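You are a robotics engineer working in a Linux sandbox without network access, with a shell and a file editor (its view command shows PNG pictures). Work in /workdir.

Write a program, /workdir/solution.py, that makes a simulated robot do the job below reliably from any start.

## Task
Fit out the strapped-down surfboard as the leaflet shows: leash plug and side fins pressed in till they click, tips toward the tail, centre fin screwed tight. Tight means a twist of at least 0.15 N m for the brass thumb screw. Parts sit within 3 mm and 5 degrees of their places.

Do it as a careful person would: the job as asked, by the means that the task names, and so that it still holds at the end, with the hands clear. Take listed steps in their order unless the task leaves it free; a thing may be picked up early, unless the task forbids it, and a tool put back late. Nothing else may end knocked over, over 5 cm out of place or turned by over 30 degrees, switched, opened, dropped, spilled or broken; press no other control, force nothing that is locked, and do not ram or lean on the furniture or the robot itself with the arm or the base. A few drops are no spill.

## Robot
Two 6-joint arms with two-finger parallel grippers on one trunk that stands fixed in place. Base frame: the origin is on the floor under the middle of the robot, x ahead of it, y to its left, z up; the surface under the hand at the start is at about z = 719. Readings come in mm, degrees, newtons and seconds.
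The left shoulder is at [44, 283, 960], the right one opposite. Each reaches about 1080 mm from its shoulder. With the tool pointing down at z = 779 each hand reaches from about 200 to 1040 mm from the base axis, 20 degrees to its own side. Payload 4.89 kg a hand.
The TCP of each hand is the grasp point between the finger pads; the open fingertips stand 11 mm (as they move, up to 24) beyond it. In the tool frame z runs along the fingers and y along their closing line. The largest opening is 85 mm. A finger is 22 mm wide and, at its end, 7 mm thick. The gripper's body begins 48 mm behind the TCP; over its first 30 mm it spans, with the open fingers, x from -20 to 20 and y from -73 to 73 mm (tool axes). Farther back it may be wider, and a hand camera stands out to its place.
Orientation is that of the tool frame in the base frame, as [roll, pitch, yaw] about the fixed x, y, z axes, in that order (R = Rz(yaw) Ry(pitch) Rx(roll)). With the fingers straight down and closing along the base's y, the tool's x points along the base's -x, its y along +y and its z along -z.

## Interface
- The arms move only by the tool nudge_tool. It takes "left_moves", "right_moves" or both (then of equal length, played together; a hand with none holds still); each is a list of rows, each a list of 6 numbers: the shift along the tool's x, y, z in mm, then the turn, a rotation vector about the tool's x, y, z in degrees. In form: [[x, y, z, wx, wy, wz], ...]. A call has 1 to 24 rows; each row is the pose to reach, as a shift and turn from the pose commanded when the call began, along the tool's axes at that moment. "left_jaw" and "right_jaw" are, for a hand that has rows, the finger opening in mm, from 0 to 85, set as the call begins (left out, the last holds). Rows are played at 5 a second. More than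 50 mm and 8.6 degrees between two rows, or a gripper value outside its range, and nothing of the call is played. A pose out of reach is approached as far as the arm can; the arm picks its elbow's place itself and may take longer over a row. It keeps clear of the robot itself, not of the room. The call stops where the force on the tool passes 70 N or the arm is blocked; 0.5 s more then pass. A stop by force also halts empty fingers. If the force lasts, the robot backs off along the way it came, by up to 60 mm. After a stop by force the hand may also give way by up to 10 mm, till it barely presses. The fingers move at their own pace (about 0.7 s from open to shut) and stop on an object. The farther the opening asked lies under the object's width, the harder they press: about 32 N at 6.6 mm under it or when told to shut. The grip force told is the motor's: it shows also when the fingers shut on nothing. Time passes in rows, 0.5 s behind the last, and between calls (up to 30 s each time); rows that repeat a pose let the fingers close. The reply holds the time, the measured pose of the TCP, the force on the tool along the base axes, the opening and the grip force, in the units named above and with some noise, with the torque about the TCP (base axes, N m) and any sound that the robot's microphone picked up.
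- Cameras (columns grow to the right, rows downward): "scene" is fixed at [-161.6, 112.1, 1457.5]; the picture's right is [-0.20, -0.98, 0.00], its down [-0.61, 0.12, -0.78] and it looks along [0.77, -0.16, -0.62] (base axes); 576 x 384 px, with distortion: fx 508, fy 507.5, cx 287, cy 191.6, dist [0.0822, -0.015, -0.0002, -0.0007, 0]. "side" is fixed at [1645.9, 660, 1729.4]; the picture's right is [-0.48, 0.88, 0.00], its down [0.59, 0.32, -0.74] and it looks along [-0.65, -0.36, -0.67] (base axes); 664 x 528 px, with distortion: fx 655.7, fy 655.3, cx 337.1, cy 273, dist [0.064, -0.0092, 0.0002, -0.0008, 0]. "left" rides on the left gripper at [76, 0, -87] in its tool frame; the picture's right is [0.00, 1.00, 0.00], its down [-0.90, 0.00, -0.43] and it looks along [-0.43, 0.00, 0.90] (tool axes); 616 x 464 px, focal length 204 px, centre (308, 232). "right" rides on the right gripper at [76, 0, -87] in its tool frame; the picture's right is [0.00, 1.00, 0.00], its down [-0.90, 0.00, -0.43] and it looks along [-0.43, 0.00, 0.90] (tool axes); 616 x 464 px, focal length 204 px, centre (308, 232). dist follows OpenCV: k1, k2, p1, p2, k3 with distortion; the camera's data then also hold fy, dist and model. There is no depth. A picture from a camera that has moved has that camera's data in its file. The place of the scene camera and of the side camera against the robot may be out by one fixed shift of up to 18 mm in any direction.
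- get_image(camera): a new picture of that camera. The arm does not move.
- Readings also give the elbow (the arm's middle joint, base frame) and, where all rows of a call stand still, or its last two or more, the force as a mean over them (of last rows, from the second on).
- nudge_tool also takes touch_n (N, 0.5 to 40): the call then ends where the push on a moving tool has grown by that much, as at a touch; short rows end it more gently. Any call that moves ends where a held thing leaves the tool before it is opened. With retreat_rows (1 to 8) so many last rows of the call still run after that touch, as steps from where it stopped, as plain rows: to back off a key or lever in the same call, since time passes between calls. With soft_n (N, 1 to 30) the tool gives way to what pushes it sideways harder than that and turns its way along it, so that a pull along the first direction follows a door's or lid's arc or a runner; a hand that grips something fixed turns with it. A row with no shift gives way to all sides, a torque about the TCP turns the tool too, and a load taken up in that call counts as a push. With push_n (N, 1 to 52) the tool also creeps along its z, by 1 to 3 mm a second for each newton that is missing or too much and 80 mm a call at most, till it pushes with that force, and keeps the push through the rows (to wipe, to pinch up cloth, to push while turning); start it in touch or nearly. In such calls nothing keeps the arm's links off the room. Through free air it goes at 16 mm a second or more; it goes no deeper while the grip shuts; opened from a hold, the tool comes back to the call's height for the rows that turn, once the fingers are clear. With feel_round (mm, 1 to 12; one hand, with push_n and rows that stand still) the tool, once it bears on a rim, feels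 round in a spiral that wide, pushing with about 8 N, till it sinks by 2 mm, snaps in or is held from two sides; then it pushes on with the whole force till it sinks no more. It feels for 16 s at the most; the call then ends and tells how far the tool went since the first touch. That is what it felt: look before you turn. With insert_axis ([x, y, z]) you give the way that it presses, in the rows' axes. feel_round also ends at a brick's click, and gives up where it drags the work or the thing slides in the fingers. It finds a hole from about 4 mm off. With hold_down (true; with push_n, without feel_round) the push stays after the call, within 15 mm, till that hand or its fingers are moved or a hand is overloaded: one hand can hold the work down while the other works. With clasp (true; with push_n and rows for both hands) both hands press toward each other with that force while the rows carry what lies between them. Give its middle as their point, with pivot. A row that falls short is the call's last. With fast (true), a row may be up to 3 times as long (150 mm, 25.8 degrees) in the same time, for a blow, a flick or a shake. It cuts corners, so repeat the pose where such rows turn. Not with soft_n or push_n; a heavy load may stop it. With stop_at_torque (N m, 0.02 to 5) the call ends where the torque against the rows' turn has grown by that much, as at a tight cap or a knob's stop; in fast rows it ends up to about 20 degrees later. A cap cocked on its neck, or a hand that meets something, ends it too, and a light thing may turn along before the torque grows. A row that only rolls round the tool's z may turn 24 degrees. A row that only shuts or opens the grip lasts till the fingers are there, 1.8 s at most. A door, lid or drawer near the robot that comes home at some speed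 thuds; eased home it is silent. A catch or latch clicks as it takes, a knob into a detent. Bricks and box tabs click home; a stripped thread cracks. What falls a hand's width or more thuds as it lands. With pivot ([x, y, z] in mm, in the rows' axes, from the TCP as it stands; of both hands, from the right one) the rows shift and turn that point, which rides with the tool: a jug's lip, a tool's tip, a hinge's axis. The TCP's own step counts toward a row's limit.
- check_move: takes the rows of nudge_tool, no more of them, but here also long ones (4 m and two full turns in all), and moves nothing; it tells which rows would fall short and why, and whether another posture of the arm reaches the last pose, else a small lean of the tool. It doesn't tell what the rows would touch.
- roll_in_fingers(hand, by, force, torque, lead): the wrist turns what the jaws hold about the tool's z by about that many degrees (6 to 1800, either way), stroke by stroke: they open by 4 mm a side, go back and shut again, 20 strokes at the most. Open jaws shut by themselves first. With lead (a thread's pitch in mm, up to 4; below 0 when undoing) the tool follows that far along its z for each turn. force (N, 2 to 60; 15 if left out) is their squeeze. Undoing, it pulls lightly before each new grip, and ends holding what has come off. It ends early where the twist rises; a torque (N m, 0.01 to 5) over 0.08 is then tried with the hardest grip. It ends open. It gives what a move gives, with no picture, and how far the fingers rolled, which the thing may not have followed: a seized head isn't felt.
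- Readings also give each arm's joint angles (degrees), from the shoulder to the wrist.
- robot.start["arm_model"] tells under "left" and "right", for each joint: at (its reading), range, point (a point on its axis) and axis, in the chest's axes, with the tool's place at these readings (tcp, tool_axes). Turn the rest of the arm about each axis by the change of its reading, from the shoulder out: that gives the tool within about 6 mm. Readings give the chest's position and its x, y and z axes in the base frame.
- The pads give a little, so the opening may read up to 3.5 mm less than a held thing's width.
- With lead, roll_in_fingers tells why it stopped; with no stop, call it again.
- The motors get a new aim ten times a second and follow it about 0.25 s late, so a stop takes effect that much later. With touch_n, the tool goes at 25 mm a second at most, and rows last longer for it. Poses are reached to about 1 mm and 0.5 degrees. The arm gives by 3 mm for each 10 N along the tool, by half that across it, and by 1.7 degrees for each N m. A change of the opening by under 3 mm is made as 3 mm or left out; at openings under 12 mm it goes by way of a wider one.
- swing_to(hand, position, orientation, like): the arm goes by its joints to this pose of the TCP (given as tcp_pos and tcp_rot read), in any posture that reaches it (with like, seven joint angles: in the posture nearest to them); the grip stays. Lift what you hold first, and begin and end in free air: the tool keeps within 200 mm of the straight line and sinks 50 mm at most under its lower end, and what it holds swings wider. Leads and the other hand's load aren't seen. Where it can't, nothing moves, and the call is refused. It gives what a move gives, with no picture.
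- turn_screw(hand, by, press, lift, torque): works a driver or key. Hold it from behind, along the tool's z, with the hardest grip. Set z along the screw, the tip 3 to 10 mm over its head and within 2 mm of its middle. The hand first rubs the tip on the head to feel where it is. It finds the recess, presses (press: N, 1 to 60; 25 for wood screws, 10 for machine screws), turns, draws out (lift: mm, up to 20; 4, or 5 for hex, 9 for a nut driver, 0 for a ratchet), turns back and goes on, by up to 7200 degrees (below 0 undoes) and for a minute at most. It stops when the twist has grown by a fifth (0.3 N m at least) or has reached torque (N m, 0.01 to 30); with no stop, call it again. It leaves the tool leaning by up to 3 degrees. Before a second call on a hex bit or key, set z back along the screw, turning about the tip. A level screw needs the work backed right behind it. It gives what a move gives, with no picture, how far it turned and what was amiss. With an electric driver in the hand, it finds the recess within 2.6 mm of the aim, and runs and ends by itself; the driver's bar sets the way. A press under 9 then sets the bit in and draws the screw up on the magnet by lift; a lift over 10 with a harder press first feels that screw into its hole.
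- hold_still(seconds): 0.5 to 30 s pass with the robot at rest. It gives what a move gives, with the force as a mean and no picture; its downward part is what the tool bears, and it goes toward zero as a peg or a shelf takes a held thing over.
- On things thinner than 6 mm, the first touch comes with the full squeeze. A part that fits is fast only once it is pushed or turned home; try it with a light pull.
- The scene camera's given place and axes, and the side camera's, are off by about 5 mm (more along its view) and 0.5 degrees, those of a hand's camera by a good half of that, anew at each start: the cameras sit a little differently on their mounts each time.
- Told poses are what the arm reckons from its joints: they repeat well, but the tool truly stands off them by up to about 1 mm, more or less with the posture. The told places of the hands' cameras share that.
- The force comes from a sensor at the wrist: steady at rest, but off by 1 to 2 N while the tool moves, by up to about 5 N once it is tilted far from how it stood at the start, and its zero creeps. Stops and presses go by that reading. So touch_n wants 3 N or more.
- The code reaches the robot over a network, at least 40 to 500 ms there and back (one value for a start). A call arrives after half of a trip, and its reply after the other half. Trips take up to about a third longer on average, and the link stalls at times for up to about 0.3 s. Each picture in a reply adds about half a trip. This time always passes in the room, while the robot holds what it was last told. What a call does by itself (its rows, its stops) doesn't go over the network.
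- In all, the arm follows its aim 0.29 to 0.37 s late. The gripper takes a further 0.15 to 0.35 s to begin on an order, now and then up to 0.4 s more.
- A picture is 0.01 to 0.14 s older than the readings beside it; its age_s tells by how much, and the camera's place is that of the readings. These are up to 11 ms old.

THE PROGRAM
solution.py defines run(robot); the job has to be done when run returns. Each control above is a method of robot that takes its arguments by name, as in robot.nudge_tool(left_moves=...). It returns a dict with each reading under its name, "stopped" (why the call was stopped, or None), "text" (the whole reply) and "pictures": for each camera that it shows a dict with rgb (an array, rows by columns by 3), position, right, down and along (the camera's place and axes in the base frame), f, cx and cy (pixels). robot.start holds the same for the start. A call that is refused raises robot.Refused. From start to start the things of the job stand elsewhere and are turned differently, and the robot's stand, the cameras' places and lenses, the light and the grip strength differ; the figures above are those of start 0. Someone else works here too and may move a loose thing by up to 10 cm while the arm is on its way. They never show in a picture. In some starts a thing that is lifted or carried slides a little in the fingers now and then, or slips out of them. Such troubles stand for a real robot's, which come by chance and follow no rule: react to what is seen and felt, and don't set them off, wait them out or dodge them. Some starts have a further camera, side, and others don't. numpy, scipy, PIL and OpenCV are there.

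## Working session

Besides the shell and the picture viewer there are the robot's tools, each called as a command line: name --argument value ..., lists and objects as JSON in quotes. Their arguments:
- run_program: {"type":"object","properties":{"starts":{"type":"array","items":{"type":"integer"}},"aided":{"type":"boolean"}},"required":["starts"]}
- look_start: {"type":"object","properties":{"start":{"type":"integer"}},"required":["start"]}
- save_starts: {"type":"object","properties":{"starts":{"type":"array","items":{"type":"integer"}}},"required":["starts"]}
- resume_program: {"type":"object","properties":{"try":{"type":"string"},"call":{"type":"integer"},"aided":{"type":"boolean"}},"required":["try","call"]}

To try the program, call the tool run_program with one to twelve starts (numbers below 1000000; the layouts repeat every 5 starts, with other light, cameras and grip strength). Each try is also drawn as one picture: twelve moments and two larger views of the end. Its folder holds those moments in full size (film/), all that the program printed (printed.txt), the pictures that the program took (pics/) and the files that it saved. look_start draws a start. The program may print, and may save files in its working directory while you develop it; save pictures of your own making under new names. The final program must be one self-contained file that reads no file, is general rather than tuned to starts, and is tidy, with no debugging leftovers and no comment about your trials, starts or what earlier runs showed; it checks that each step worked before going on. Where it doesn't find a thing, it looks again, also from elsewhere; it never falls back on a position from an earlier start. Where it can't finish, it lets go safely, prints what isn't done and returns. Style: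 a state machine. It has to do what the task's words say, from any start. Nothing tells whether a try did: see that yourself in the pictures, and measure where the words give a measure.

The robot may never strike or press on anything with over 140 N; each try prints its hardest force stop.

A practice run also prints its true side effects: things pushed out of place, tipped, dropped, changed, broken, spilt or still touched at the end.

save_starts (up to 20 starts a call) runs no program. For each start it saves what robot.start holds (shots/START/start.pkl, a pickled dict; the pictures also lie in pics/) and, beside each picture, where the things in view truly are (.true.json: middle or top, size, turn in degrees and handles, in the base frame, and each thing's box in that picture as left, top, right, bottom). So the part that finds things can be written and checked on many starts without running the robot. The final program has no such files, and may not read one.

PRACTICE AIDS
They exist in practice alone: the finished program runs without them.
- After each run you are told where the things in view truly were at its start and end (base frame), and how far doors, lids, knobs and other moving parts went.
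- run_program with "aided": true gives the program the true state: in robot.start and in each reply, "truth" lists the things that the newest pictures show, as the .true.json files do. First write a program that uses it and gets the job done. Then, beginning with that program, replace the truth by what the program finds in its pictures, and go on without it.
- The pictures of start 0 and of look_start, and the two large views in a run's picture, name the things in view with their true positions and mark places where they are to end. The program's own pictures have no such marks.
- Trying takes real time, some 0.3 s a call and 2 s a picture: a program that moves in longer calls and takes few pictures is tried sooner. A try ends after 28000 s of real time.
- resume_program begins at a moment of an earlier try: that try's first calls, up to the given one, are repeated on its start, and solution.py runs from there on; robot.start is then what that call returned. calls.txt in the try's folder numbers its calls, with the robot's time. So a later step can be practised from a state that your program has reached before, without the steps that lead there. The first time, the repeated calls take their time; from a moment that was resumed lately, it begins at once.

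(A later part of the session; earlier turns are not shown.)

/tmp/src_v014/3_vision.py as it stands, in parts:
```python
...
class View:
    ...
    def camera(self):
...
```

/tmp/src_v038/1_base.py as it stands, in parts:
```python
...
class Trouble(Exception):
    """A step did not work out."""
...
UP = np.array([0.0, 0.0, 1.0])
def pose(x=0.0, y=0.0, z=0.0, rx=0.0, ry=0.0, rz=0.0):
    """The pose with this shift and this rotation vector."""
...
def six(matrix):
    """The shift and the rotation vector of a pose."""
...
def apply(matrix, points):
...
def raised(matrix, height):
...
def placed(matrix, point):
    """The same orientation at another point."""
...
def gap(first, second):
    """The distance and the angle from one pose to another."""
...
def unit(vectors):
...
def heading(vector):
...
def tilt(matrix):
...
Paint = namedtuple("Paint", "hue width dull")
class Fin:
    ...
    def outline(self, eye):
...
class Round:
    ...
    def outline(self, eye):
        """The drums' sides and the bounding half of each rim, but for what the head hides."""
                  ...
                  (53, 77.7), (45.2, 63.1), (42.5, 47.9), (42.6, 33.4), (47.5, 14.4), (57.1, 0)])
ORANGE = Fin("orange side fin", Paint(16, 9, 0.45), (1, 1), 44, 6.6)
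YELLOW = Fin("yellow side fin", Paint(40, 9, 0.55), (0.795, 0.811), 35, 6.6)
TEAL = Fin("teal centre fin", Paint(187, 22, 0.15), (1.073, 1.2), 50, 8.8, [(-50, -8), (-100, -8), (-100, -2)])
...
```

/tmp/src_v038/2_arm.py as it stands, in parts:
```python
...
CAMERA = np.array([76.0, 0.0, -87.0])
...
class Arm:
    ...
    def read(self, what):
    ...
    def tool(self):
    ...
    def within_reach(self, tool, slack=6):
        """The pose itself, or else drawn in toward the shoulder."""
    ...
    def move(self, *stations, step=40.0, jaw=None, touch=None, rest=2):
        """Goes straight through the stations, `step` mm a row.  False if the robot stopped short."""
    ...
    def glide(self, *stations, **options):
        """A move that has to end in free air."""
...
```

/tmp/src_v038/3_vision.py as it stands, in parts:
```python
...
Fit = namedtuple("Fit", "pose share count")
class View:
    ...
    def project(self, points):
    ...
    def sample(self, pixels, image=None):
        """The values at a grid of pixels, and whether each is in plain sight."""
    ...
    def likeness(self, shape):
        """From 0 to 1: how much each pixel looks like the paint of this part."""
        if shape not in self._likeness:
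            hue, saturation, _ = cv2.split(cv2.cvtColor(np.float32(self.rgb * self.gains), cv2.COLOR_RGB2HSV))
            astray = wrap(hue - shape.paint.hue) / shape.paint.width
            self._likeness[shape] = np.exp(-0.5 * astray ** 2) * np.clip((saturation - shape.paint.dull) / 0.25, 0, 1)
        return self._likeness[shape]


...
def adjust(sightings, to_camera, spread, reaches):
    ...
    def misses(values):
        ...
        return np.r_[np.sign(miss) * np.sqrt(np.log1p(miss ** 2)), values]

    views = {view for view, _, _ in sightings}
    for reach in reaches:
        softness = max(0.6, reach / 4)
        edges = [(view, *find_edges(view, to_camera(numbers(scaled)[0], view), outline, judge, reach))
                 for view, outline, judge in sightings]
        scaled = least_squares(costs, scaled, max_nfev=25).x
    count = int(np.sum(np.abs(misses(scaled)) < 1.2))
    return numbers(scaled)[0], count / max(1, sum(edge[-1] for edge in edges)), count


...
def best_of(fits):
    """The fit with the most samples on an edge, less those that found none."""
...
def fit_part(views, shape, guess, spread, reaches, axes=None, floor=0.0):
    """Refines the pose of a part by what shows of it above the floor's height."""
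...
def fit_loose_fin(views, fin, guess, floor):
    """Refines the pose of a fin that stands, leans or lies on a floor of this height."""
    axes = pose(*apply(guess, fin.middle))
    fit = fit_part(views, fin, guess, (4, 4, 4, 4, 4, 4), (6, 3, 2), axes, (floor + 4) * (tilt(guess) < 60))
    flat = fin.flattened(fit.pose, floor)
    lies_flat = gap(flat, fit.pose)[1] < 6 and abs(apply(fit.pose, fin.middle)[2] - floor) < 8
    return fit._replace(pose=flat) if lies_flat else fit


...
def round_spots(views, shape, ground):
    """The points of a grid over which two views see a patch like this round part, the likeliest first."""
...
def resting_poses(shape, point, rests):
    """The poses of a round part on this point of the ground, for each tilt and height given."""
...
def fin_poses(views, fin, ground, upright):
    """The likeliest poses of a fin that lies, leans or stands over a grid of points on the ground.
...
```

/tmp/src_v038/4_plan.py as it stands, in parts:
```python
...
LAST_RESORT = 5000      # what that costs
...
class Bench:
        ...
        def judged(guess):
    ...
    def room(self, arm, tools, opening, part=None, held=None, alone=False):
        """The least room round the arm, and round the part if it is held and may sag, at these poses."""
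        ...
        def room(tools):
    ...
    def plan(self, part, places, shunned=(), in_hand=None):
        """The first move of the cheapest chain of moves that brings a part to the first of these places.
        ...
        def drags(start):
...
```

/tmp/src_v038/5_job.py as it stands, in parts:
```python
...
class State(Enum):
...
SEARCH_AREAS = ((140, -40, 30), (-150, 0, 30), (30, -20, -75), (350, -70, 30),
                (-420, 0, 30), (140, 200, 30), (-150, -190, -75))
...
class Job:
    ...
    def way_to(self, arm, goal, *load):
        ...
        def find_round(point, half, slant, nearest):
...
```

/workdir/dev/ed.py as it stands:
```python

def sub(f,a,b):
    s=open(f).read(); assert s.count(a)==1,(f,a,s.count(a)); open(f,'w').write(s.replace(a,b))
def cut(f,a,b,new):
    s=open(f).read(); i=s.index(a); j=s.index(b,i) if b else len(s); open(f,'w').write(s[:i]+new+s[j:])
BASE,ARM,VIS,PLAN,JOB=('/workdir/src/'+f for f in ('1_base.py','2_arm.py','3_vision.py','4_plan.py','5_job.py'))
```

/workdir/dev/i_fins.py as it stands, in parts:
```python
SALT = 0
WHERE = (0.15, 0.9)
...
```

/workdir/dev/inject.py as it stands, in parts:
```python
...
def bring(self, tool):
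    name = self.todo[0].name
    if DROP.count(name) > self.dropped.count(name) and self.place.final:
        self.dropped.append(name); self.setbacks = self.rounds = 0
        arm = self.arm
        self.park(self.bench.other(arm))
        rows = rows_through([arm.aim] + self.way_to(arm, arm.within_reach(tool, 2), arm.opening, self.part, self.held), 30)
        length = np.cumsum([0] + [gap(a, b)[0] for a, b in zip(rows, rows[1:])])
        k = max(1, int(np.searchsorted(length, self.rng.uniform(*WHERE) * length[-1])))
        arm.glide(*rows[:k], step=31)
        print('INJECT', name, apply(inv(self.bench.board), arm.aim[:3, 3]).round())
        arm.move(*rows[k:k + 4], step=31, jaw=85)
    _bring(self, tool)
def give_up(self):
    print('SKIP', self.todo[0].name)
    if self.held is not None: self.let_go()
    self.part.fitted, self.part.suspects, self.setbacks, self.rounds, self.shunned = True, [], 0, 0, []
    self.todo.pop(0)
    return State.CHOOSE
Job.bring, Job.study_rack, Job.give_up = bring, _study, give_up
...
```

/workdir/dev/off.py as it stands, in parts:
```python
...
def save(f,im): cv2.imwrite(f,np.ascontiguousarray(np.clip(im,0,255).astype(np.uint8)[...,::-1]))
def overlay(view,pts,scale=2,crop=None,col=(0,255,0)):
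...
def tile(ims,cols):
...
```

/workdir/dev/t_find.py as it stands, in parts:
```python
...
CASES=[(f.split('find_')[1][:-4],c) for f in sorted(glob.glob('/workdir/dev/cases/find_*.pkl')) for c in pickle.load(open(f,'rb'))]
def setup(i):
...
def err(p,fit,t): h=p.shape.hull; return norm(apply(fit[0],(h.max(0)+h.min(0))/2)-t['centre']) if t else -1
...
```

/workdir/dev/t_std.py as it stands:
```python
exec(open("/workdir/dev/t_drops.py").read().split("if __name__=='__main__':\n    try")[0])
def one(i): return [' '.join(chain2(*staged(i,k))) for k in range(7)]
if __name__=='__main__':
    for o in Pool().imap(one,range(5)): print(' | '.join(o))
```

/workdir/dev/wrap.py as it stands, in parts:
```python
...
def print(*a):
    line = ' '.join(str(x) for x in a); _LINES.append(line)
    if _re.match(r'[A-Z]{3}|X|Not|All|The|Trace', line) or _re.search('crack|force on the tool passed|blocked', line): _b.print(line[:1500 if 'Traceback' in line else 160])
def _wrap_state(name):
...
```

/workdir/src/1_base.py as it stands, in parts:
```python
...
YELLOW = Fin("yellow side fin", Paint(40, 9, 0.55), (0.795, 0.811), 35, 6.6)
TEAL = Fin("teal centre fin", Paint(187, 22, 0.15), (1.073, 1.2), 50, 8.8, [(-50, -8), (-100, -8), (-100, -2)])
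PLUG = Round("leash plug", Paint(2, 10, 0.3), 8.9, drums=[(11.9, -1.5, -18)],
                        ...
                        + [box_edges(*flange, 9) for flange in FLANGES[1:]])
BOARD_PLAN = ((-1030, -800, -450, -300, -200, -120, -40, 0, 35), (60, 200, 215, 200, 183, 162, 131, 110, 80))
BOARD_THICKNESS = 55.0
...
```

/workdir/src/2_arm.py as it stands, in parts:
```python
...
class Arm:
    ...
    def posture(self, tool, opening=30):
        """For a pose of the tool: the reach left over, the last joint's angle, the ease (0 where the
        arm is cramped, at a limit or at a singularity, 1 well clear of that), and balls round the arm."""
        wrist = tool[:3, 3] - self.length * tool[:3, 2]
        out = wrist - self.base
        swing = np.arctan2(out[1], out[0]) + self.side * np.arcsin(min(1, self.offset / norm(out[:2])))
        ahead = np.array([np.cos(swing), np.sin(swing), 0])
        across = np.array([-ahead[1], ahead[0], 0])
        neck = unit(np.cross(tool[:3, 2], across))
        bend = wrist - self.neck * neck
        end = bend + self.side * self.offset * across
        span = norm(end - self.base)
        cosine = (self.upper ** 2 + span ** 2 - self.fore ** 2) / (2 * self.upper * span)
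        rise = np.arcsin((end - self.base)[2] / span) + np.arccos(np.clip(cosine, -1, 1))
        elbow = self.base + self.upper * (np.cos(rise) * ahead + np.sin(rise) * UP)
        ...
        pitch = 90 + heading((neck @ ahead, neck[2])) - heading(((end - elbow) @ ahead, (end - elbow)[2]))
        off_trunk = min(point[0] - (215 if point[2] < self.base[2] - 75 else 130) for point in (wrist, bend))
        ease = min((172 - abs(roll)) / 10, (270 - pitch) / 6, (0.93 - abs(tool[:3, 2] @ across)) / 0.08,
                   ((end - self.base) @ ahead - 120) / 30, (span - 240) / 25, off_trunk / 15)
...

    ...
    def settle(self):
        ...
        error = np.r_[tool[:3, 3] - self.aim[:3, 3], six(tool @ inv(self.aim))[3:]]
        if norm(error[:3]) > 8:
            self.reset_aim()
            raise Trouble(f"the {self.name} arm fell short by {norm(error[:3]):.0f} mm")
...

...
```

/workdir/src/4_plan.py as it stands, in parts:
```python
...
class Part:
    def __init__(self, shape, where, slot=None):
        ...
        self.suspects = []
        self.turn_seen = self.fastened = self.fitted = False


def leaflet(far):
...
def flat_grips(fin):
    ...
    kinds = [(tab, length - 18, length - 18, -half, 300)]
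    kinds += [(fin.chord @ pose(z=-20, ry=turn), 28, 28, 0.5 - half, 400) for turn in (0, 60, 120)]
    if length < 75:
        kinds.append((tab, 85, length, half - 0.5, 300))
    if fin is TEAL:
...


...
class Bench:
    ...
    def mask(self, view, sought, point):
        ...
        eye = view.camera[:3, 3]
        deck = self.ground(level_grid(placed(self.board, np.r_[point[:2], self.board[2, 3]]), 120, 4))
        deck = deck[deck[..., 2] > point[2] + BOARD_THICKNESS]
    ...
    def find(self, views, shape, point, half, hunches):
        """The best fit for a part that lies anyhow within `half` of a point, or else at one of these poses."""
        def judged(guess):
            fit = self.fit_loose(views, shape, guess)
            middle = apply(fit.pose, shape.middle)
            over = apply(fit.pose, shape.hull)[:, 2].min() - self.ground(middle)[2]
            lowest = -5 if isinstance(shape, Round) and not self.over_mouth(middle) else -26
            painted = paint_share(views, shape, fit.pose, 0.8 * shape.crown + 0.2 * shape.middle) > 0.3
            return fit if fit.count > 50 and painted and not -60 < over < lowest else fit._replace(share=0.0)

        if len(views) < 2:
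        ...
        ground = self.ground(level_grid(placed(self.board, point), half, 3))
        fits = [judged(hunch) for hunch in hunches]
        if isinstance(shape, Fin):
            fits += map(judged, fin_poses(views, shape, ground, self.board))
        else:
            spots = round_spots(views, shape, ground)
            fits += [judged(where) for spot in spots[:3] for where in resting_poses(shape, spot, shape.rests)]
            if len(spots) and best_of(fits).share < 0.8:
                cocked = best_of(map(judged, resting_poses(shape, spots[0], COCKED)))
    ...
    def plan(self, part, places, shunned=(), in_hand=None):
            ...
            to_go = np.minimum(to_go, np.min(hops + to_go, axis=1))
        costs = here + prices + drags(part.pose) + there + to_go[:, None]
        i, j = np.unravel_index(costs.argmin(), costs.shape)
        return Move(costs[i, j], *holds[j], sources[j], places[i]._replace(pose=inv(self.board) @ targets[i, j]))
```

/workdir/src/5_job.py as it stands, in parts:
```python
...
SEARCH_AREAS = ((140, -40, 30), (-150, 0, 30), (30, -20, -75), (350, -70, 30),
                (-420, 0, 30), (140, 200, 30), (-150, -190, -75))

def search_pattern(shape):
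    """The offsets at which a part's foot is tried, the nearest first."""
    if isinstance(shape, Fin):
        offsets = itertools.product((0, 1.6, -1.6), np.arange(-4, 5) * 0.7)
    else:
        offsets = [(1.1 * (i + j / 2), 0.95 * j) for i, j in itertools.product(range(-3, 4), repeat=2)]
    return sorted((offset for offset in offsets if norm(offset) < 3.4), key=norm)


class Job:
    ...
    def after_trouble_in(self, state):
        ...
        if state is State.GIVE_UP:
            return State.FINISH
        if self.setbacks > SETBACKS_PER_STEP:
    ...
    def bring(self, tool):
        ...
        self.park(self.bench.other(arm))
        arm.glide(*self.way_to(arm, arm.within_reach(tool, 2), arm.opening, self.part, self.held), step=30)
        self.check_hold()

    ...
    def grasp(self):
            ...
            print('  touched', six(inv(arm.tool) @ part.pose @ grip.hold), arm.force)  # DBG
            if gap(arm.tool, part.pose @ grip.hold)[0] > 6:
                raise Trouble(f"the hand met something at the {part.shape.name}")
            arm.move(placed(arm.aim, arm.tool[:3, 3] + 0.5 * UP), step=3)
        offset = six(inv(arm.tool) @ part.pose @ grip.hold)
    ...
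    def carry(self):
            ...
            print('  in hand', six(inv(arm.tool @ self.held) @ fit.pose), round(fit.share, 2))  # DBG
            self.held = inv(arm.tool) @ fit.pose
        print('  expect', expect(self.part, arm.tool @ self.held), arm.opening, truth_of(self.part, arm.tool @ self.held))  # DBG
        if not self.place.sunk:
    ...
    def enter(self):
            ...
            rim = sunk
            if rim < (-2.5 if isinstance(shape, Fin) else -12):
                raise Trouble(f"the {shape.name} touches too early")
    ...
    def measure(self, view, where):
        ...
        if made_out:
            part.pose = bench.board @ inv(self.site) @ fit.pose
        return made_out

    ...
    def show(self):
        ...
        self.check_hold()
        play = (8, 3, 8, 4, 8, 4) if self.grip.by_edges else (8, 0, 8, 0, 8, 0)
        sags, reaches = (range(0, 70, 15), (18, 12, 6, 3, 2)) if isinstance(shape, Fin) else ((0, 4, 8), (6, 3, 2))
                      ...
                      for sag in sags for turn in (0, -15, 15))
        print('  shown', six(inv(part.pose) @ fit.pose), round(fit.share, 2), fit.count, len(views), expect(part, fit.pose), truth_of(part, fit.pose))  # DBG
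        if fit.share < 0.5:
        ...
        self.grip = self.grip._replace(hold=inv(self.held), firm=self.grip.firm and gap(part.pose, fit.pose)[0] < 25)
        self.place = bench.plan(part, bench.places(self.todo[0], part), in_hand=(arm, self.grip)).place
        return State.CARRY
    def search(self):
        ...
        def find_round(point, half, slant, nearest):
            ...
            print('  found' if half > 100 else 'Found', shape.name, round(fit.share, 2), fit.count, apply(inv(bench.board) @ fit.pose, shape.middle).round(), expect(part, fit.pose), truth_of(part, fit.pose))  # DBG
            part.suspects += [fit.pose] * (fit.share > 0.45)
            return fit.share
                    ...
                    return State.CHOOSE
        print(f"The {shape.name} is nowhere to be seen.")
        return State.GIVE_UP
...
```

```bash
cd /workdir && cat > /tmp/e.py <<'E'
exec(open('/workdir/dev/ed.py').read())
sub(BASE,"BOARD_PLAN = ((-1030, -800, -450, -300, -200, -120, -40, 0, 35), (60, 200, 215, 200, 183, 162, 131, 110, 80))","BOARD_PLAN = ((-1030, -800, -500, -320, -200, -110, -50, 10, 35), (60, 200, 218, 205, 185, 163, 141, 110, 85))")
sub(ARM,"        if norm(error[:3]) > 8:\n","        if norm(error[:3]) > 7 + 4 * np.sqrt(np.trace(self.doubt[:3, :3])):\n")
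sub(ARM,'''        off_trunk = min(point[0] - (215 if point[2] < self.base[2] - 75 else 130) for point in (wrist, bend))
''','''        off_trunk = min(min(x - (215 if z < self.base[2] - 75 else 130), np.hypot(x - self.base[0], y + self.base[1]) - 230)
                        for x, y, z in (wrist, bend))
''')
sub(PLAN,'''        self.turn_seen = self.fastened = self.fitted = False
''','''        self.turn_seen = self.fastened = self.fitted = False
        self.askew = False      # true while neither a slot nor a floor tells the exact plane of a blade
''')
sub(PLAN,'''        costs = here + prices + drags(part.pose) + there + to_go[:, None]
''','''        costs = here + prices + drags(part.pose) + there + to_go[:, None]
        if part.askew:
            costs += LAST_RESORT * np.outer([place.sunk > 0 for place in places], [grip.by_edges for _, grip in holds])
''')
sub(PLAN,"np.r_[point[:2], self.board[2, 3]]), 120, 4))","np.r_[point[:2], self.board[2, 3]]), 0.7 * norm(point - eye), 4))")
sub(PLAN,'''    kinds += [(fin.chord @ pose(z=-20, ry=turn), 28, 28, 0.5 - half, 400) for turn in (0, 60, 120)]
''','''    kinds += [(fin.chord @ pose(z=-20, ry=turn), 28, 28, 0.5 - half, 400) for turn in (0, 60, 120)]
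    kinds.append((fin.tip_chord @ pose(ry=90), 20, 20, -1.5, 900))
''')
sub(PLAN,'''        fits = [judged(hunch) for hunch in hunches]
        if isinstance(shape, Fin):
            fits += map(judged, fin_poses(views, shape, ground, self.board))
        else:
            spots = round_spots(views, shape, ground)
            fits += [judged(where) for spot in spots[:3] for where in resting_poses(shape, spot, shape.rests)]
''','''        if isinstance(shape, Fin):
            fits = [judged(where) for where in fin_poses(views, shape, ground, self.board) + hunches]
        else:
            spots = round_spots(views, shape, ground)
            fits = [judged(where) for spot in spots[:3] for where in resting_poses(shape, spot, shape.rests)]
            fits += map(judged, hunches)
''')
sub(PLAN,"else fit._replace(share=0.0)\n","else Fit(guess, 0.0, 0)\n")
sub(PLAN,'''"""The best fit for a part that lies anyhow within `half` of a point, or else at one of these poses."""''','''"""The best fit for a part that lies anyhow within `half` of a point, or else at one of these poses.

        Where nothing fits, it is the likeliest pose, with no share.
        """''')
cut(JOB,"            part.suspects += [fit.pose] * (fit.share > 0.45)",'        print(f"The {shape.name} is nowhere','''            part.suspects.append(fit.pose)
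            return fit

        part.slot, part.suspects = None, part.suspects + [part.pose]
        last = np.r_[part.pose[:2, 3], bench.board[2, 3] + 30]
        for point in (last, *apply(bench.board, np.multiply(SEARCH_AREAS, (1, bench.far_side, 1)))):
            glimpse = find_round(point, 270, 30, 290)
            fit = find_round(apply(glimpse.pose, shape.middle), 70, 42, 170)
            if fit.share > 0.62:
                part.pose, part.suspects, part.askew = fit.pose, [], abs(fit.pose[2, 1]) < 0.9999
                return State.CHOOSE
            del part.suspects[-1 if glimpse.share or fit.share else -2:]
''')
sub(JOB,"(-420, 0, 30), (140, 200, 30), (-150, -190, -75))","(-420, 0, 30), (140, 200, 30), (-150, -190, -75), (0, 110, -75))")
sub(JOB,'''            part.pose = bench.board @ inv(self.site) @ fit.pose
''','''            part.pose, part.askew = bench.board @ inv(self.site) @ fit.pose, False
''')
sub(JOB,'''            if gap(arm.tool, part.pose @ grip.hold)[0] > 6:''','''            if gap(arm.tool, part.pose @ grip.hold)[0] > (10 if grip.run_in > 58 else 6):''')
sub(JOB,"(10 if grip.run_in > 58 else 6)","(10 if isinstance(part.shape, Fin) else 6)")
sub(JOB,"            arm.move(placed(arm.aim, arm.tool[:3, 3] + 0.5 * UP), step=3)","            arm.move(placed(arm.aim, apply(arm.tool, -0.6 * UP)), step=3)")
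sub(JOB,'''            self.held = inv(arm.tool) @ fit.pose
        print('  expect\'''','''            if fit.share > 0.6 and abs(unit(apply(inv(self.held), CAMERA))[1]) > 0.6:
                self.held = inv(arm.tool) @ fit.pose
        print('  expect\'''')
sub(JOB,"            if rim < (-2.5 if isinstance(shape, Fin) else -12):","            if rim < (-12 if isinstance(shape, Round) else -6 if self.grip.by_edges else -2.5):")
cut(JOB,"        play = (8, 3, 8, 4, 8, 4)","        print('  shown'",'''        play, axes = (8, 0, 8, 0, 8, 0), arm.tool
        if self.grip.by_edges:
            play, axes = (1, 8, 8, 8, 3, 0.3), part.pose @ shape.chord
        sags, reaches = (range(0, 70, 15), (18, 12, 6, 3, 2)) if isinstance(shape, Fin) else ((0, 4, 8), (6, 3, 2))
        fit = best_of(fit_part(views, shape, raised(arm.tool @ pose(ry=turn) @ self.held, -sag), play, reaches, axes)
                      for sag in sags for turn in (0, -15, 15))
''')
sub(JOB,'''        self.place = bench.plan(part,''','''        part.askew = self.setbacks > 2
        self.place = bench.plan(part,''')
sub(JOB,'''        arm.glide(*self.way_to(arm, arm.within_reach(tool, 2), arm.opening, self.part, self.held), step=30)
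''','''        load = arm.opening, self.part, self.held
        way = self.way_to(arm, arm.within_reach(tool, 2), *load)
        arm.glide(*way, step=30, touch=10 if self.bench.room(arm, way[-1:], *load) < 0 else None)
''')
sub('/workdir/dev/inject.py',"jaw=85)\n","jaw=85)\n        raise Trouble('injected')\n")
sub('/workdir/dev/inject.py',"rows[k:k + 4]","rows[k:k + 3]")
sub('/workdir/dev/inject.py',"    self.todo.pop(0)\n    return State.CHOOSE","    return State.FINISH")
E
python3 /tmp/e.py; export OMP_NUM_THREADS=1; python3 dev/t_std.py;  python3 dev/t_find.py 20 21 22 23 26 76 78 79 80 106 108 114
```

```text
r0 | l0 | l0 | l35 | l0 | l0 | l0
l0 | l0 | l0 | l25 | l0 | l0 | l0
r0 | r0 | r20 | r10>s-299 l150 | r10 | r45 | r0
r0 | r0 | r0 | r0>s-299 l150 | r0 | r30 | r0
r0 | l0 | l0 | l10 | l0 | l0 | l0
20 038_start0 #850 yellow h270 MISS s0.00 n0 e226 (array([ -5., 106., -88.]), 91)
21 038_start0 #859 yellow h270 MISS s0.00 n0 e399 (array([ -5., 106., -88.]), 91)
22 038_start0 #874 yellow h270 MISS s0.00 n0 e226 (array([ -5., 106., -88.]), 91)
23 038_start0 #883 yellow h270 MISS s0.00 n0 e226 (array([ -5., 106., -88.]), 91)
26 038_start0 #918 yellow h270 MISS s0.00 n0 e47 (array([ -5., 106., -88.]), 91)
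76 038_start2 #309 orange h270 MISS s0.00 n0 e57 (array([-119.,  -61.,   64.]), 0)
78 038_start2 #329 orange h270 MISS s0.00 n0 e448 (array([-119.,  -61.,   64.]), 0)
79 038_start2 #344 orange h270 MISS s0.00 n0 e5 (array([-119.,  -61.,   64.]), 0)
80 038_start2 #354 orange h270 MISS s0.00 n0 e470 (array([-119.,  -61.,   64.]), 0)
106 038_start2 #687 yellow h270 MISS s0.00 n0 e19 (array([229., -28., -73.]), 74)
108 038_start2 #712 yellow h270 MISS s0.00 n0 e62 (array([229., -28., -73.]), 74)
114 038_start2 #824 yellow h270 MISS s0.00 n0 e2 (array([ 191., -145.,  -87.]), 91)
Counter({'MISS': 12})
```

```bash
cd /workdir && sed -i 's/part.askew = self.setbacks > 2/part.askew |= self.setbacks > 2/' src/5_job.py && cat > /tmp/q.py <<'E'
exec(open('/workdir/dev/t_find.py').read().split("if __name__=='__main__':\n    import coll")[0])
import collections; S=collections.defaultdict(list); Bg=collections.defaultdict(list)
for i in range(len(CASES)):
    c,b,p,views,t=setup(i)
    for v in views:
        hsv=cv2.cvtColor(np.float32(v.rgb*v.gains),cv2.COLOR_RGB2HSV)
        if c['fit'][1]>.6:
            a,s=v.sample(v.project(apply(c['fit'][0],p.shape.inside))[None],hsv); S[p.shape.name[:6],CASES[i][0]]+=list(a[s])
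        for n,P in (('table',apply(b.board,[(x,y,-90) for x in (100,150) for y in(-150,-50,50)])),('rack',apply(b.rack,[(x,y,-1) for x in (-80,-60) for y in(30,80)]))):
            a,s=v.sample(v.project(P)[None],hsv); S[n,CASES[i][0]]+=list(a[s])
for k in sorted(S): a=np.array(S[k]); print(*k,*[np.percentile(a[:,j],(10,50,90)).round(d) for j,d in enumerate((0,2,0))])
E
python3 /tmp/q.py
```

```text
orange 038_start0 [15. 18. 23.] [0.58 0.73 0.82] [168. 196. 217.]
orange 038_start1 [14. 16. 20.] [0.57 0.71 0.8 ] [150. 182. 205.]
orange 038_start2 [14. 15. 18.] [0.61 0.73 0.84] [155. 200. 219.]
orange 038_start3 [16. 18. 23.] [0.57 0.76 0.87] [112. 163. 198.]
orange 038_start4 [14. 17. 19.] [0.52 0.73 0.84] [174. 228. 266.]
rack 038_start0 [19. 27. 30.] [0.56 0.63 0.75] [147. 166. 201.]
rack 038_start1 [16. 18. 21.] [0.5  0.53 0.56] [129. 141. 152.]
rack 038_start2 [35. 36. 37.] [0.51 0.58 0.64] [115. 129. 145.]
rack 038_start3 [32. 33. 34.] [0.56 0.6  0.63] [114. 135. 146.]
rack 038_start4 [ 36.  38. 177.] [0.48 0.54 0.7 ] [134. 163. 248.]
table 038_start0 [28. 30. 34.] [0.35 0.38 0.42] [142. 167. 190.]
table 038_start1 [33. 35. 38.] [0.39 0.44 0.5 ] [148. 174. 195.]
table 038_start2 [41. 42. 43.] [0.38 0.41 0.46] [161. 191. 213.]
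table 038_start3 [24. 26. 55.] [0.22 0.33 0.41] [125. 169. 199.]
table 038_start4 [25. 27. 29.] [0.37 0.43 0.45] [182. 221. 263.]
teal c 038_start0 [182. 189. 191.] [0.13 0.44 0.57] [ 74. 112. 139.]
teal c 038_start1 [184. 190. 193.] [0.11 0.46 0.59] [ 77. 102. 139.]
teal c 038_start2 [191. 194. 196.] [0.34 0.53 0.66] [102. 130. 151.]
teal c 038_start3 [ 97. 184. 194.] [0.13 0.32 0.53] [ 49.  82. 112.]
teal c 038_start4 [193. 194. 196.] [0.45 0.61 0.69] [129. 166. 193.]
yellow 038_start0 [37. 40. 43.] [0.66 0.76 0.85] [124. 161. 184.]
yellow 038_start1 [40. 43. 44.] [0.55 0.71 0.78] [168. 190. 211.]
yellow 038_start2 [41. 43. 45.] [0.58 0.72 0.79] [158. 198. 220.]
yellow 038_start3 [41. 44. 46.] [0.63 0.75 0.85] [133. 170. 200.]
yellow 038_start4 [42. 44. 49.] [0.59 0.73 0.8 ] [212. 245. 275.]
```

```bash
cd /workdir && sed -i 's/Paint(40, 9, 0.55)/Paint(43, 7, 0.5)/; s/Paint(16, 9, 0.45)/Paint(17, 8, 0.45)/' src/1_base.py && time OMP_NUM_THREADS=1 python3 dev/t_find.py all | grep -v "start2.*orange"
```

```text
15 038_start0 #590 orange h60 MISS s0.45 n131 e1 (array([239.,  -5., -70.]), 91)
17 038_start0 #616 orange h60 MISS s0.58 n171 e2 (array([239.,  -5., -70.]), 91)
20 038_start0 #850 yellow h270 MISS s0.00 n0 e226 (array([ -5., 106., -88.]), 91)
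21 038_start0 #859 yellow h270 MISS s0.00 n0 e48 (array([ -5., 106., -88.]), 91)
22 038_start0 #874 yellow h270 MISS s0.00 n0 e226 (array([ -5., 106., -88.]), 91)
23 038_start0 #883 yellow h270 MISS s0.00 n0 e6 (array([ -5., 106., -88.]), 91)
25 038_start0 #907 yellow h270 FALSE s0.51 n68 e641 (array([ -5., 106., -88.]), 91)
108 038_start2 #712 yellow h270 MISS s0.00 n0 e56 (array([229., -28., -73.]), 74)
116 038_start2 #849 yellow h270 MISS s0.00 n0 e39 (array([ 191., -145.,  -87.]), 91)
144 038_start4 #172 orange h60 MISS s0.00 n0 e2 (array([-94.,  59.,  64.]), 0)
Counter({'ok': 105, 'MISS': 29, 'none': 26, 'FALSE': 1})
real	2m41.291s
user	5m7.843s
sys	0m8.888s
```

```bash
cd /workdir && OMP_NUM_THREADS=1 python3 dev/t_find.py show 15 144 116 2>&1 | grep -v "fin pose" | cut -c1-110
```

```text
    fit 0.0 0 [288.28 -30.2  -96.82  30.35 -97.82 -59.98] 96
    fit 0.0 0 [252.88 -19.94 -69.3   46.    99.77  93.39] 93
    fit 0.0 0 [354.66  37.55 -71.29   0.     0.     0.28] 0
(0.447098976109215, 131) 1.4751113429327594
    fit 0.0 0 [-103.34   58.71   16.12   -0.17   -0.28    0.67] 0
    fit 0.0 0 [-114.72   79.03   -9.83    9.32   -6.69    2.11] 11
    fit 0.0 0 [-98.76  77.51  12.21  11.51  -7.73   3.88] 14
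(0.0, 0) 2.329194509313857
    fit 0.0 0 [ 168.49 -136.16  -52.3  -139.22   92.28   52.62] 145
    fit 0.0 0 [ 175.88 -149.26  -47.54 -116.09   84.42   75.81] 122
    fit 0.0 0 [ 183.56 -102.22 -124.54    0.64  -39.86   22.58] 40
(0.0, 0) 39.45619301130023
```

View /tmp/a.png

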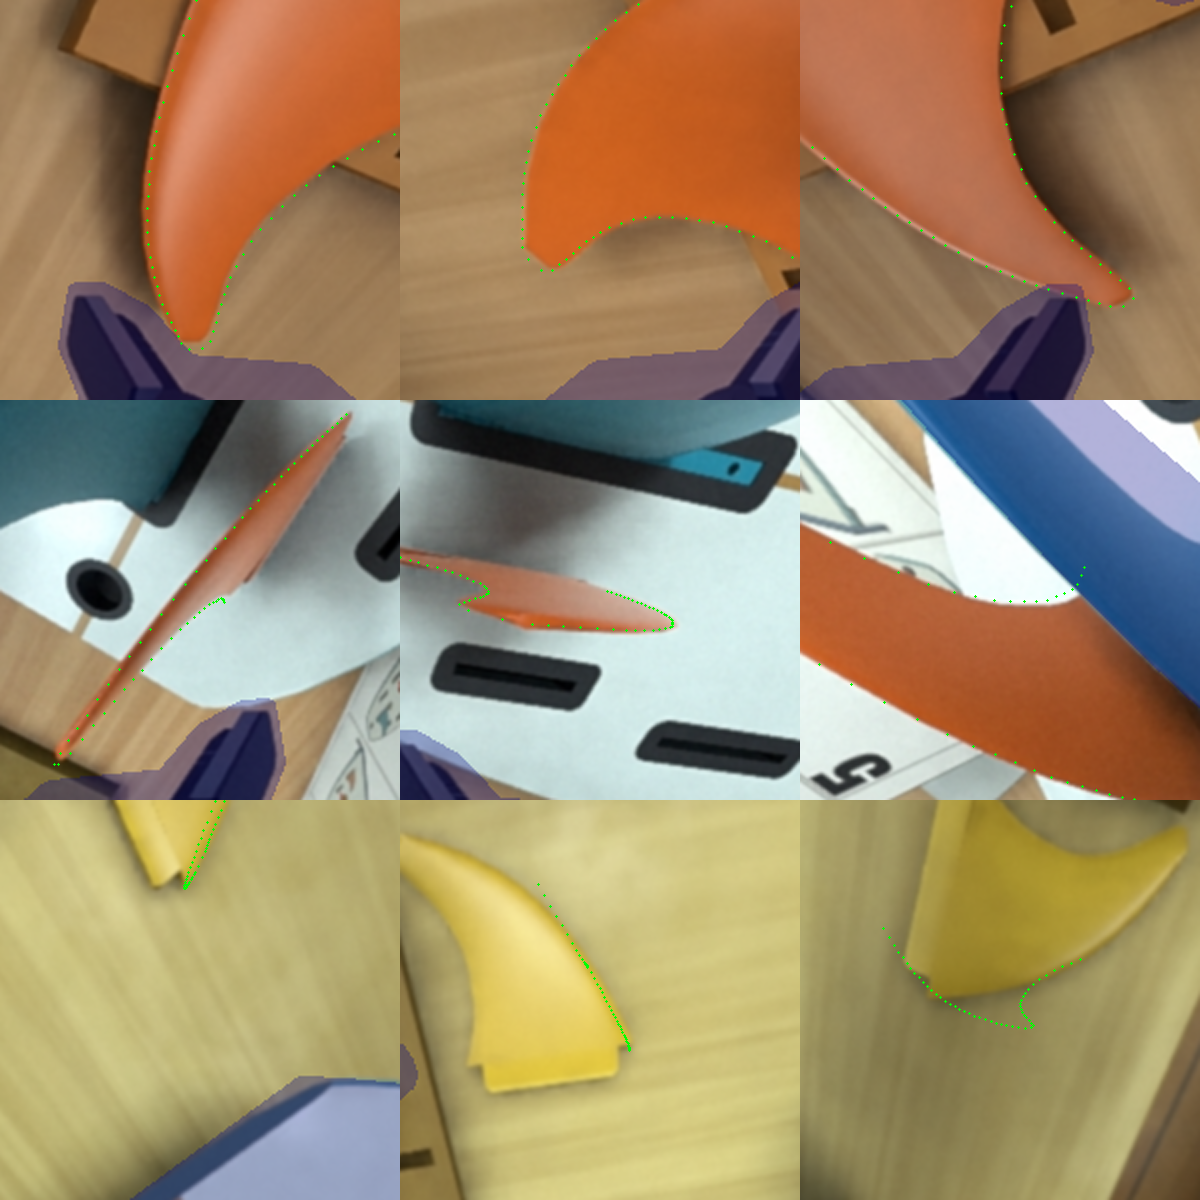

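```bash
cd /workdir && cat > /tmp/e.py <<'E'
exec(open('/workdir/dev/ed.py').read())
sub(VIS,"np.abs(misses(scaled)) < 1.2))","np.abs(misses(scaled)) < 0.6 * reaches[-1]))")
sub(VIS,"(4, 4, 4, 4, 4, 4), (6, 3, 2), axes,","(4, 4, 4, 4, 4, 4), (8, 4, 2.5), axes,")
sub(VIS,'''            self._likeness[shape] = np.exp(-0.5 * astray ** 2) * np.clip((saturation - shape.paint.dull) / 0.25, 0, 1)
''','''            vivid = np.interp(saturation - shape.paint.dull, (-0.12, 0.05, 0.25), (0, 0.35, 1))
            self._likeness[shape] = np.float32(np.exp(-0.5 * astray ** 2) * vivid)
''')
sub(BASE,"Paint(187, 22, 0.15)","Paint(190, 22, 0.2)")
sub(PLAN,"0.2 * shape.middle) > 0.3","0.2 * shape.middle) > 0.25")
E
python3 /tmp/e.py; time OMP_NUM_THREADS=1 python3 dev/t_find.py all | grep -v "start2.*orange.*MISS"
```

```text
7 038_start0 #349 orange h270 MISS s0.00 n0 e277 (array([ 343., -163.,  -26.]), 42)
15 038_start0 #590 orange h60 MISS s0.53 n154 e1 (array([239.,  -5., -70.]), 91)
17 038_start0 #616 orange h60 MISS s0.56 n165 e2 (array([239.,  -5., -70.]), 91)
20 038_start0 #850 yellow h270 MISS s0.00 n0 e226 (array([ -5., 106., -88.]), 91)
21 038_start0 #859 yellow h270 MISS s0.00 n0 e41 (array([ -5., 106., -88.]), 91)
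22 038_start0 #874 yellow h270 MISS s0.00 n0 e226 (array([ -5., 106., -88.]), 91)
25 038_start0 #907 yellow h270 FALSE s0.47 n85 e641 (array([ -5., 106., -88.]), 91)
108 038_start2 #712 yellow h270 MISS s0.00 n0 e48 (array([229., -28., -73.]), 74)
116 038_start2 #849 yellow h270 MISS s0.43 n81 e14 (array([ 191., -145.,  -87.]), 91)
144 038_start4 #172 orange h60 FALSE s0.81 n69 e5 (array([-94.,  59.,  64.]), 0)
Counter({'ok': 105, 'MISS': 28, 'none': 26, 'FALSE': 2})
real	2m39.902s
user	5m5.935s
sys	0m7.500s
```

```bash
cd /workdir && cat > /tmp/q.py <<'E'
exec(open('/workdir/dev/t_find.py').read().split("if __name__=='__main__':\n    import coll")[0])
ims=[]
for i in (15,144):
    c,b,p,views,t=setup(i); P=c['fit'][0]; ax=pose(*apply(P,p.shape.middle)); fl=b.board[2,3]+4 if i==144 else 0
    f=fit_part(views,p.shape,P,(4,)*6,(8,4,2.5),ax,fl); print(i,f[1:],six(inv(P)@f.pose),err(p,f,t),t['yaw'],heading(f.pose[:3,0]),tilt(f.pose))
    for v in views:
        g=fit_part([v],p.shape,f.pose,(2,)*6,(4,2.5),ax,fl); print('  ',g[1:],six(inv(f.pose)@g.pose),apply(inv(P),v.camera[:3,3]))
        o=p.shape.outline(apply(inv(f.pose),v.camera[:3,3])); ims.append(overlay(v,apply(f.pose,o[:,0] if len(o) else p.shape.crown),2,140))
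save('/tmp/a.png',tile(ims[:3],3))
E
python3 /tmp/q.py
```

```text
15 (0.4812286689419795, 141) [-0.03 -0.11 -0.02  1.35 -0.04 -1.11] 1.115574461615361 121.0 122.05370599012525 91.35159415263706
   (0.22448979591836735, 22) [ 1.72 -1.91  1.52 -1.16 -0.66  0.5 ] [-92.94 132.61  90.61]
   (0.7474747474747475, 74) [ 0.04 -2.13  1.37 -1.26  0.79  0.84] [-36.81 132.91 -60.63]
   (0.4631578947368421, 44) [-0.9   0.69  0.14  0.51 -0.31  1.51] [120.31 132.91  16.86]
144 (0.9795918367346939, 48) [ 0.11 -0.57 -0.84 -0.02 -1.02 -0.42] 1.020357164720742 -120.0 -119.63107319465486 1.1835278139754553
   (0.0, 0) [ 0.  0.  0. -0.  0. -0.] [-54.5   31.54 205.81]
   (0.0, 0) [ 0.  0.  0. -0.  0. -0.] [121.98 -11.11 181.64]
   (0.9583333333333334, 46) [-0.01 -0.07 -0.    0.06 -0.1  -0.01] [  -4.37 -108.85  182.37]
```

View /tmp/a.png

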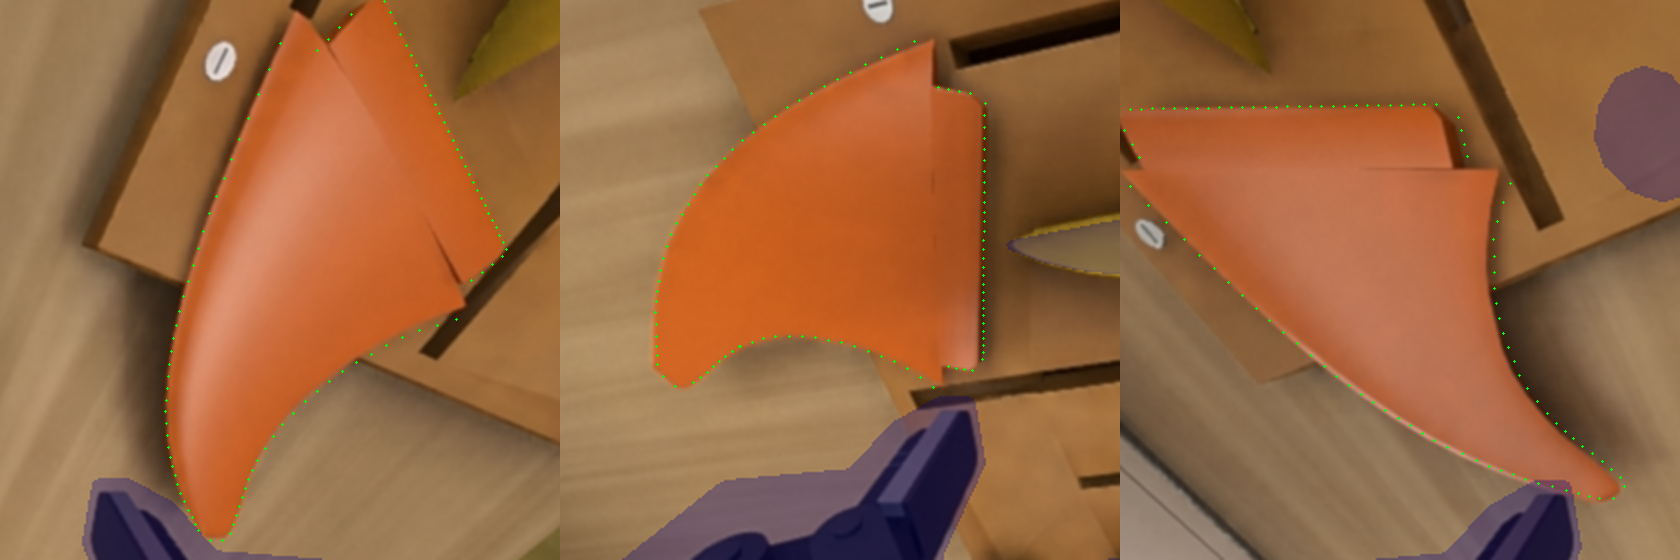

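```bash
cd /workdir && sed -i 's/            if fit.share > 0.62:/            if fit.share > (0.5 if isinstance(shape, Fin) else 0.62):/' src/5_job.py && sed -i 's/^SALT = 0/SALT = 2/' dev/i_fins.py && sed -i "s/if _re.match(r'\[A-Z\]{3}|X|Not|All|The|Trace', line)/if _re.match(r'[A-Z]{3}|X|Not|The|Trace', line) and not _re.search('INJECT|injected', line)/; s/else 160/else 110/" dev/wrap.py && dev/build.sh dev/i_fins.py dev/inject.py
```

```text
2011 solution.py
```

run_program --starts '[100,101,102,103,104]' --aided true

```text
start 100: the program ran to its end; ended at 2083 s after 628 calls; force stops 0; side effects: none; picture: runs/039_start100/film.png
truly, at the start (base frame, mm): teal centre fin middle [439.0, -121.0, 798.0], turned -129.0 degrees; orange side fin middle [386.0, -103.0, 787.0], turned -129.0 degrees; orange side fin middle [510.0, -203.0, 787.0], turned -129.0 degrees; yellow side fin middle [346.0, -68.0, 776.0], turned -129.0 degrees; yellow side fin middle [470.0, -168.0, 776.0], turned -129.0 degrees; brass thumb screw middle [415.0, 11.0, 741.0], turned -129.0 degrees; red leash plug middle [465.0, -30.0, 746.0], turned -133.0 degrees; leaflet middle [791.0, -195.0, 852.0], turned -130.0 degrees
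truly, at the end (base frame, mm): teal centre fin middle [787.0, 200.0, 869.0], turned -129.0 degrees; orange side fin middle [997.0, 246.0, 859.0], turned -129.0 degrees; orange side fin middle [786.0, 415.0, 859.0], turned -129.0 degrees; yellow side fin middle [885.0, 147.0, 848.0], turned -129.0 degrees; yellow side fin middle [713.0, 285.0, 848.0], turned -129.0 degrees; brass thumb screw middle [415.0, 11.0, 741.0], turned -129.0 degrees; red leash plug middle [422.0, -11.0, 746.0], turned 148.0 degrees
snaps 4 tight 0

start 101: the program ran to its end; ended at 967 s after 355 calls; force stops 0; side effects: none; picture: runs/039_start101/film.png
truly, at the start (base frame, mm): teal centre fin middle [485.0, -61.0, 794.0], turned -122.0 degrees; orange side fin middle [429.0, -50.0, 783.0], turned -122.0 degrees; orange side fin middle [564.0, -134.0, 783.0], turned -122.0 degrees; yellow side fin middle [386.0, -20.0, 773.0], turned -122.0 degrees; yellow side fin middle [521.0, -104.0, 773.0], turned -122.0 degrees; brass thumb screw middle [444.0, 67.0, 737.0], turned -122.0 degrees; red leash plug middle [494.0, 32.0, 743.0], turned -117.0 degrees; leaflet middle [876.0, -130.0, 848.0], turned -108.0 degrees
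truly, at the end (base frame, mm): teal centre fin middle [791.0, 300.0, 866.0], turned -122.0 degrees; orange side fin middle [994.0, 370.0, 855.0], turned -122.0 degrees; orange side fin middle [735.0, 465.0, 869.0], turned -121.0 degrees; yellow side fin middle [386.0, -20.0, 773.0], turned -122.0 degrees; yellow side fin middle [521.0, -104.0, 773.0], turned -122.0 degrees; brass thumb screw middle [444.0, 67.0, 737.0], turned -122.0 degrees; red leash plug middle [457.0, 20.0, 743.0], turned -163.0 degrees
DRAG: the left arm stopped: stopped in row 11 (left hand): the force on the tool changed by as much as was ask
ENTER: the orange side fin touches too early
SHOW: the right arm fell short by 172 mm
SHOW: the right arm fell short by 166 mm
SKIP near front fin
GIVE_UP: the left arm fell short by 46 mm
FINISH: the left arm fell short by 328 mm
Not done: near front fin, far rear fin, near rear fin
snaps 1 tight 0

start 102: the program ran to its end; ended at 1384 s after 478 calls; force stops 0; side effects: none; picture: runs/039_start102/film.png
truly, at the start (base frame, mm): teal centre fin middle [708.0, -456.0, 804.0], turned -99.0 degrees; orange side fin middle [653.0, -467.0, 793.0], turned -99.0 degrees; orange side fin middle [810.0, -492.0, 793.0], turned -99.0 degrees; yellow side fin middle [601.0, -457.0, 782.0], turned -99.0 degrees; yellow side fin middle [758.0, -481.0, 782.0], turned -99.0 degrees; brass thumb screw middle [621.0, -354.0, 746.0], turned -99.0 degrees; red leash plug middle [678.0, -368.0, 752.0], turned -101.0 degrees
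truly, at the end (base frame, mm): teal centre fin middle [848.0, -4.0, 875.0], turned -99.0 degrees; orange side fin middle [1007.0, 140.0, 865.0], turned -99.0 degrees; orange side fin middle [741.0, 182.0, 865.0], turned -99.0 degrees; yellow side fin middle [960.0, -2.0, 854.0], turned -99.0 degrees; yellow side fin middle [743.0, 32.0, 854.0], turned -99.0 degrees; brass thumb screw middle [621.0, -354.0, 746.0], turned -99.0 degrees; red leash plug middle [678.0, -368.0, 752.0], turned -101.0 degrees
snaps 5 tight 0

start 103: the program ran to its end; ended at 1629 s after 582 calls; force stops 0; side effects: none; picture: runs/039_start103/film.png
truly, at the start (base frame, mm): teal centre fin middle [665.0, -516.0, 801.0], turned -104.0 degrees; orange side fin middle [608.0, -522.0, 790.0], turned -104.0 degrees; orange side fin middle [763.0, -560.0, 790.0], turned -104.0 degrees; yellow side fin middle [557.0, -507.0, 779.0], turned -104.0 degrees; yellow side fin middle [712.0, -545.0, 779.0], turned -104.0 degrees; brass thumb screw middle [586.0, -406.0, 743.0], turned -104.0 degrees; red leash plug middle [645.0, -427.0, 749.0], turned -110.0 degrees
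truly, at the end (base frame, mm): teal centre fin middle [844.0, -78.0, 872.0], turned -104.0 degrees; orange side fin middle [1015.0, 52.0, 862.0], turned -104.0 degrees; orange side fin middle [753.0, 117.0, 862.0], turned -104.0 degrees; yellow side fin middle [955.0, -85.0, 851.0], turned -104.0 degrees; yellow side fin middle [742.0, -32.0, 851.0], turned -104.0 degrees; brass thumb screw middle [586.0, -406.0, 743.0], turned -104.0 degrees; red leash plug middle [583.0, -467.0, 749.0], turned 177.0 degrees
snaps 4 tight 0

start 104: the program ran to its end; ended at 1342 s after 445 calls; force stops 0; side effects: none; picture: runs/039_start104/film.png
truly, at the start (base frame, mm): teal centre fin middle [462.0, -69.0, 797.0], turned -121.0 degrees; orange side fin middle [406.0, -59.0, 786.0], turned -121.0 degrees; orange side fin middle [543.0, -140.0, 786.0], turned -121.0 degrees; yellow side fin middle [362.0, -30.0, 775.0], turned -121.0 degrees; yellow side fin middle [498.0, -111.0, 775.0], turned -121.0 degrees; brass thumb screw middle [419.0, 59.0, 739.0], turned -121.0 degrees; red leash plug middle [456.0, 25.0, 745.0], turned -123.0 degrees; leaflet middle [903.0, -42.0, 851.0], turned -106.0 degrees
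truly, at the end (base frame, mm): teal centre fin middle [760.0, 298.0, 868.0], turned -121.0 degrees; orange side fin middle [961.0, 373.0, 858.0], turned -121.0 degrees; orange side fin middle [729.0, 511.0, 858.0], turned -121.0 degrees; yellow side fin middle [865.0, 259.0, 847.0], turned -121.0 degrees; yellow side fin middle [675.0, 371.0, 847.0], turned -121.0 degrees; brass thumb screw middle [419.0, 59.0, 739.0], turned -121.0 degrees; red leash plug middle [431.0, 3.0, 745.0], turned -158.0 degrees; truck hanger middle [249.0, -749.0, 798.0], turned -121.0 degrees; leaflet middle [574.0, -884.0, 851.0], turned -121.0 degrees
snaps 4 tight 0
```

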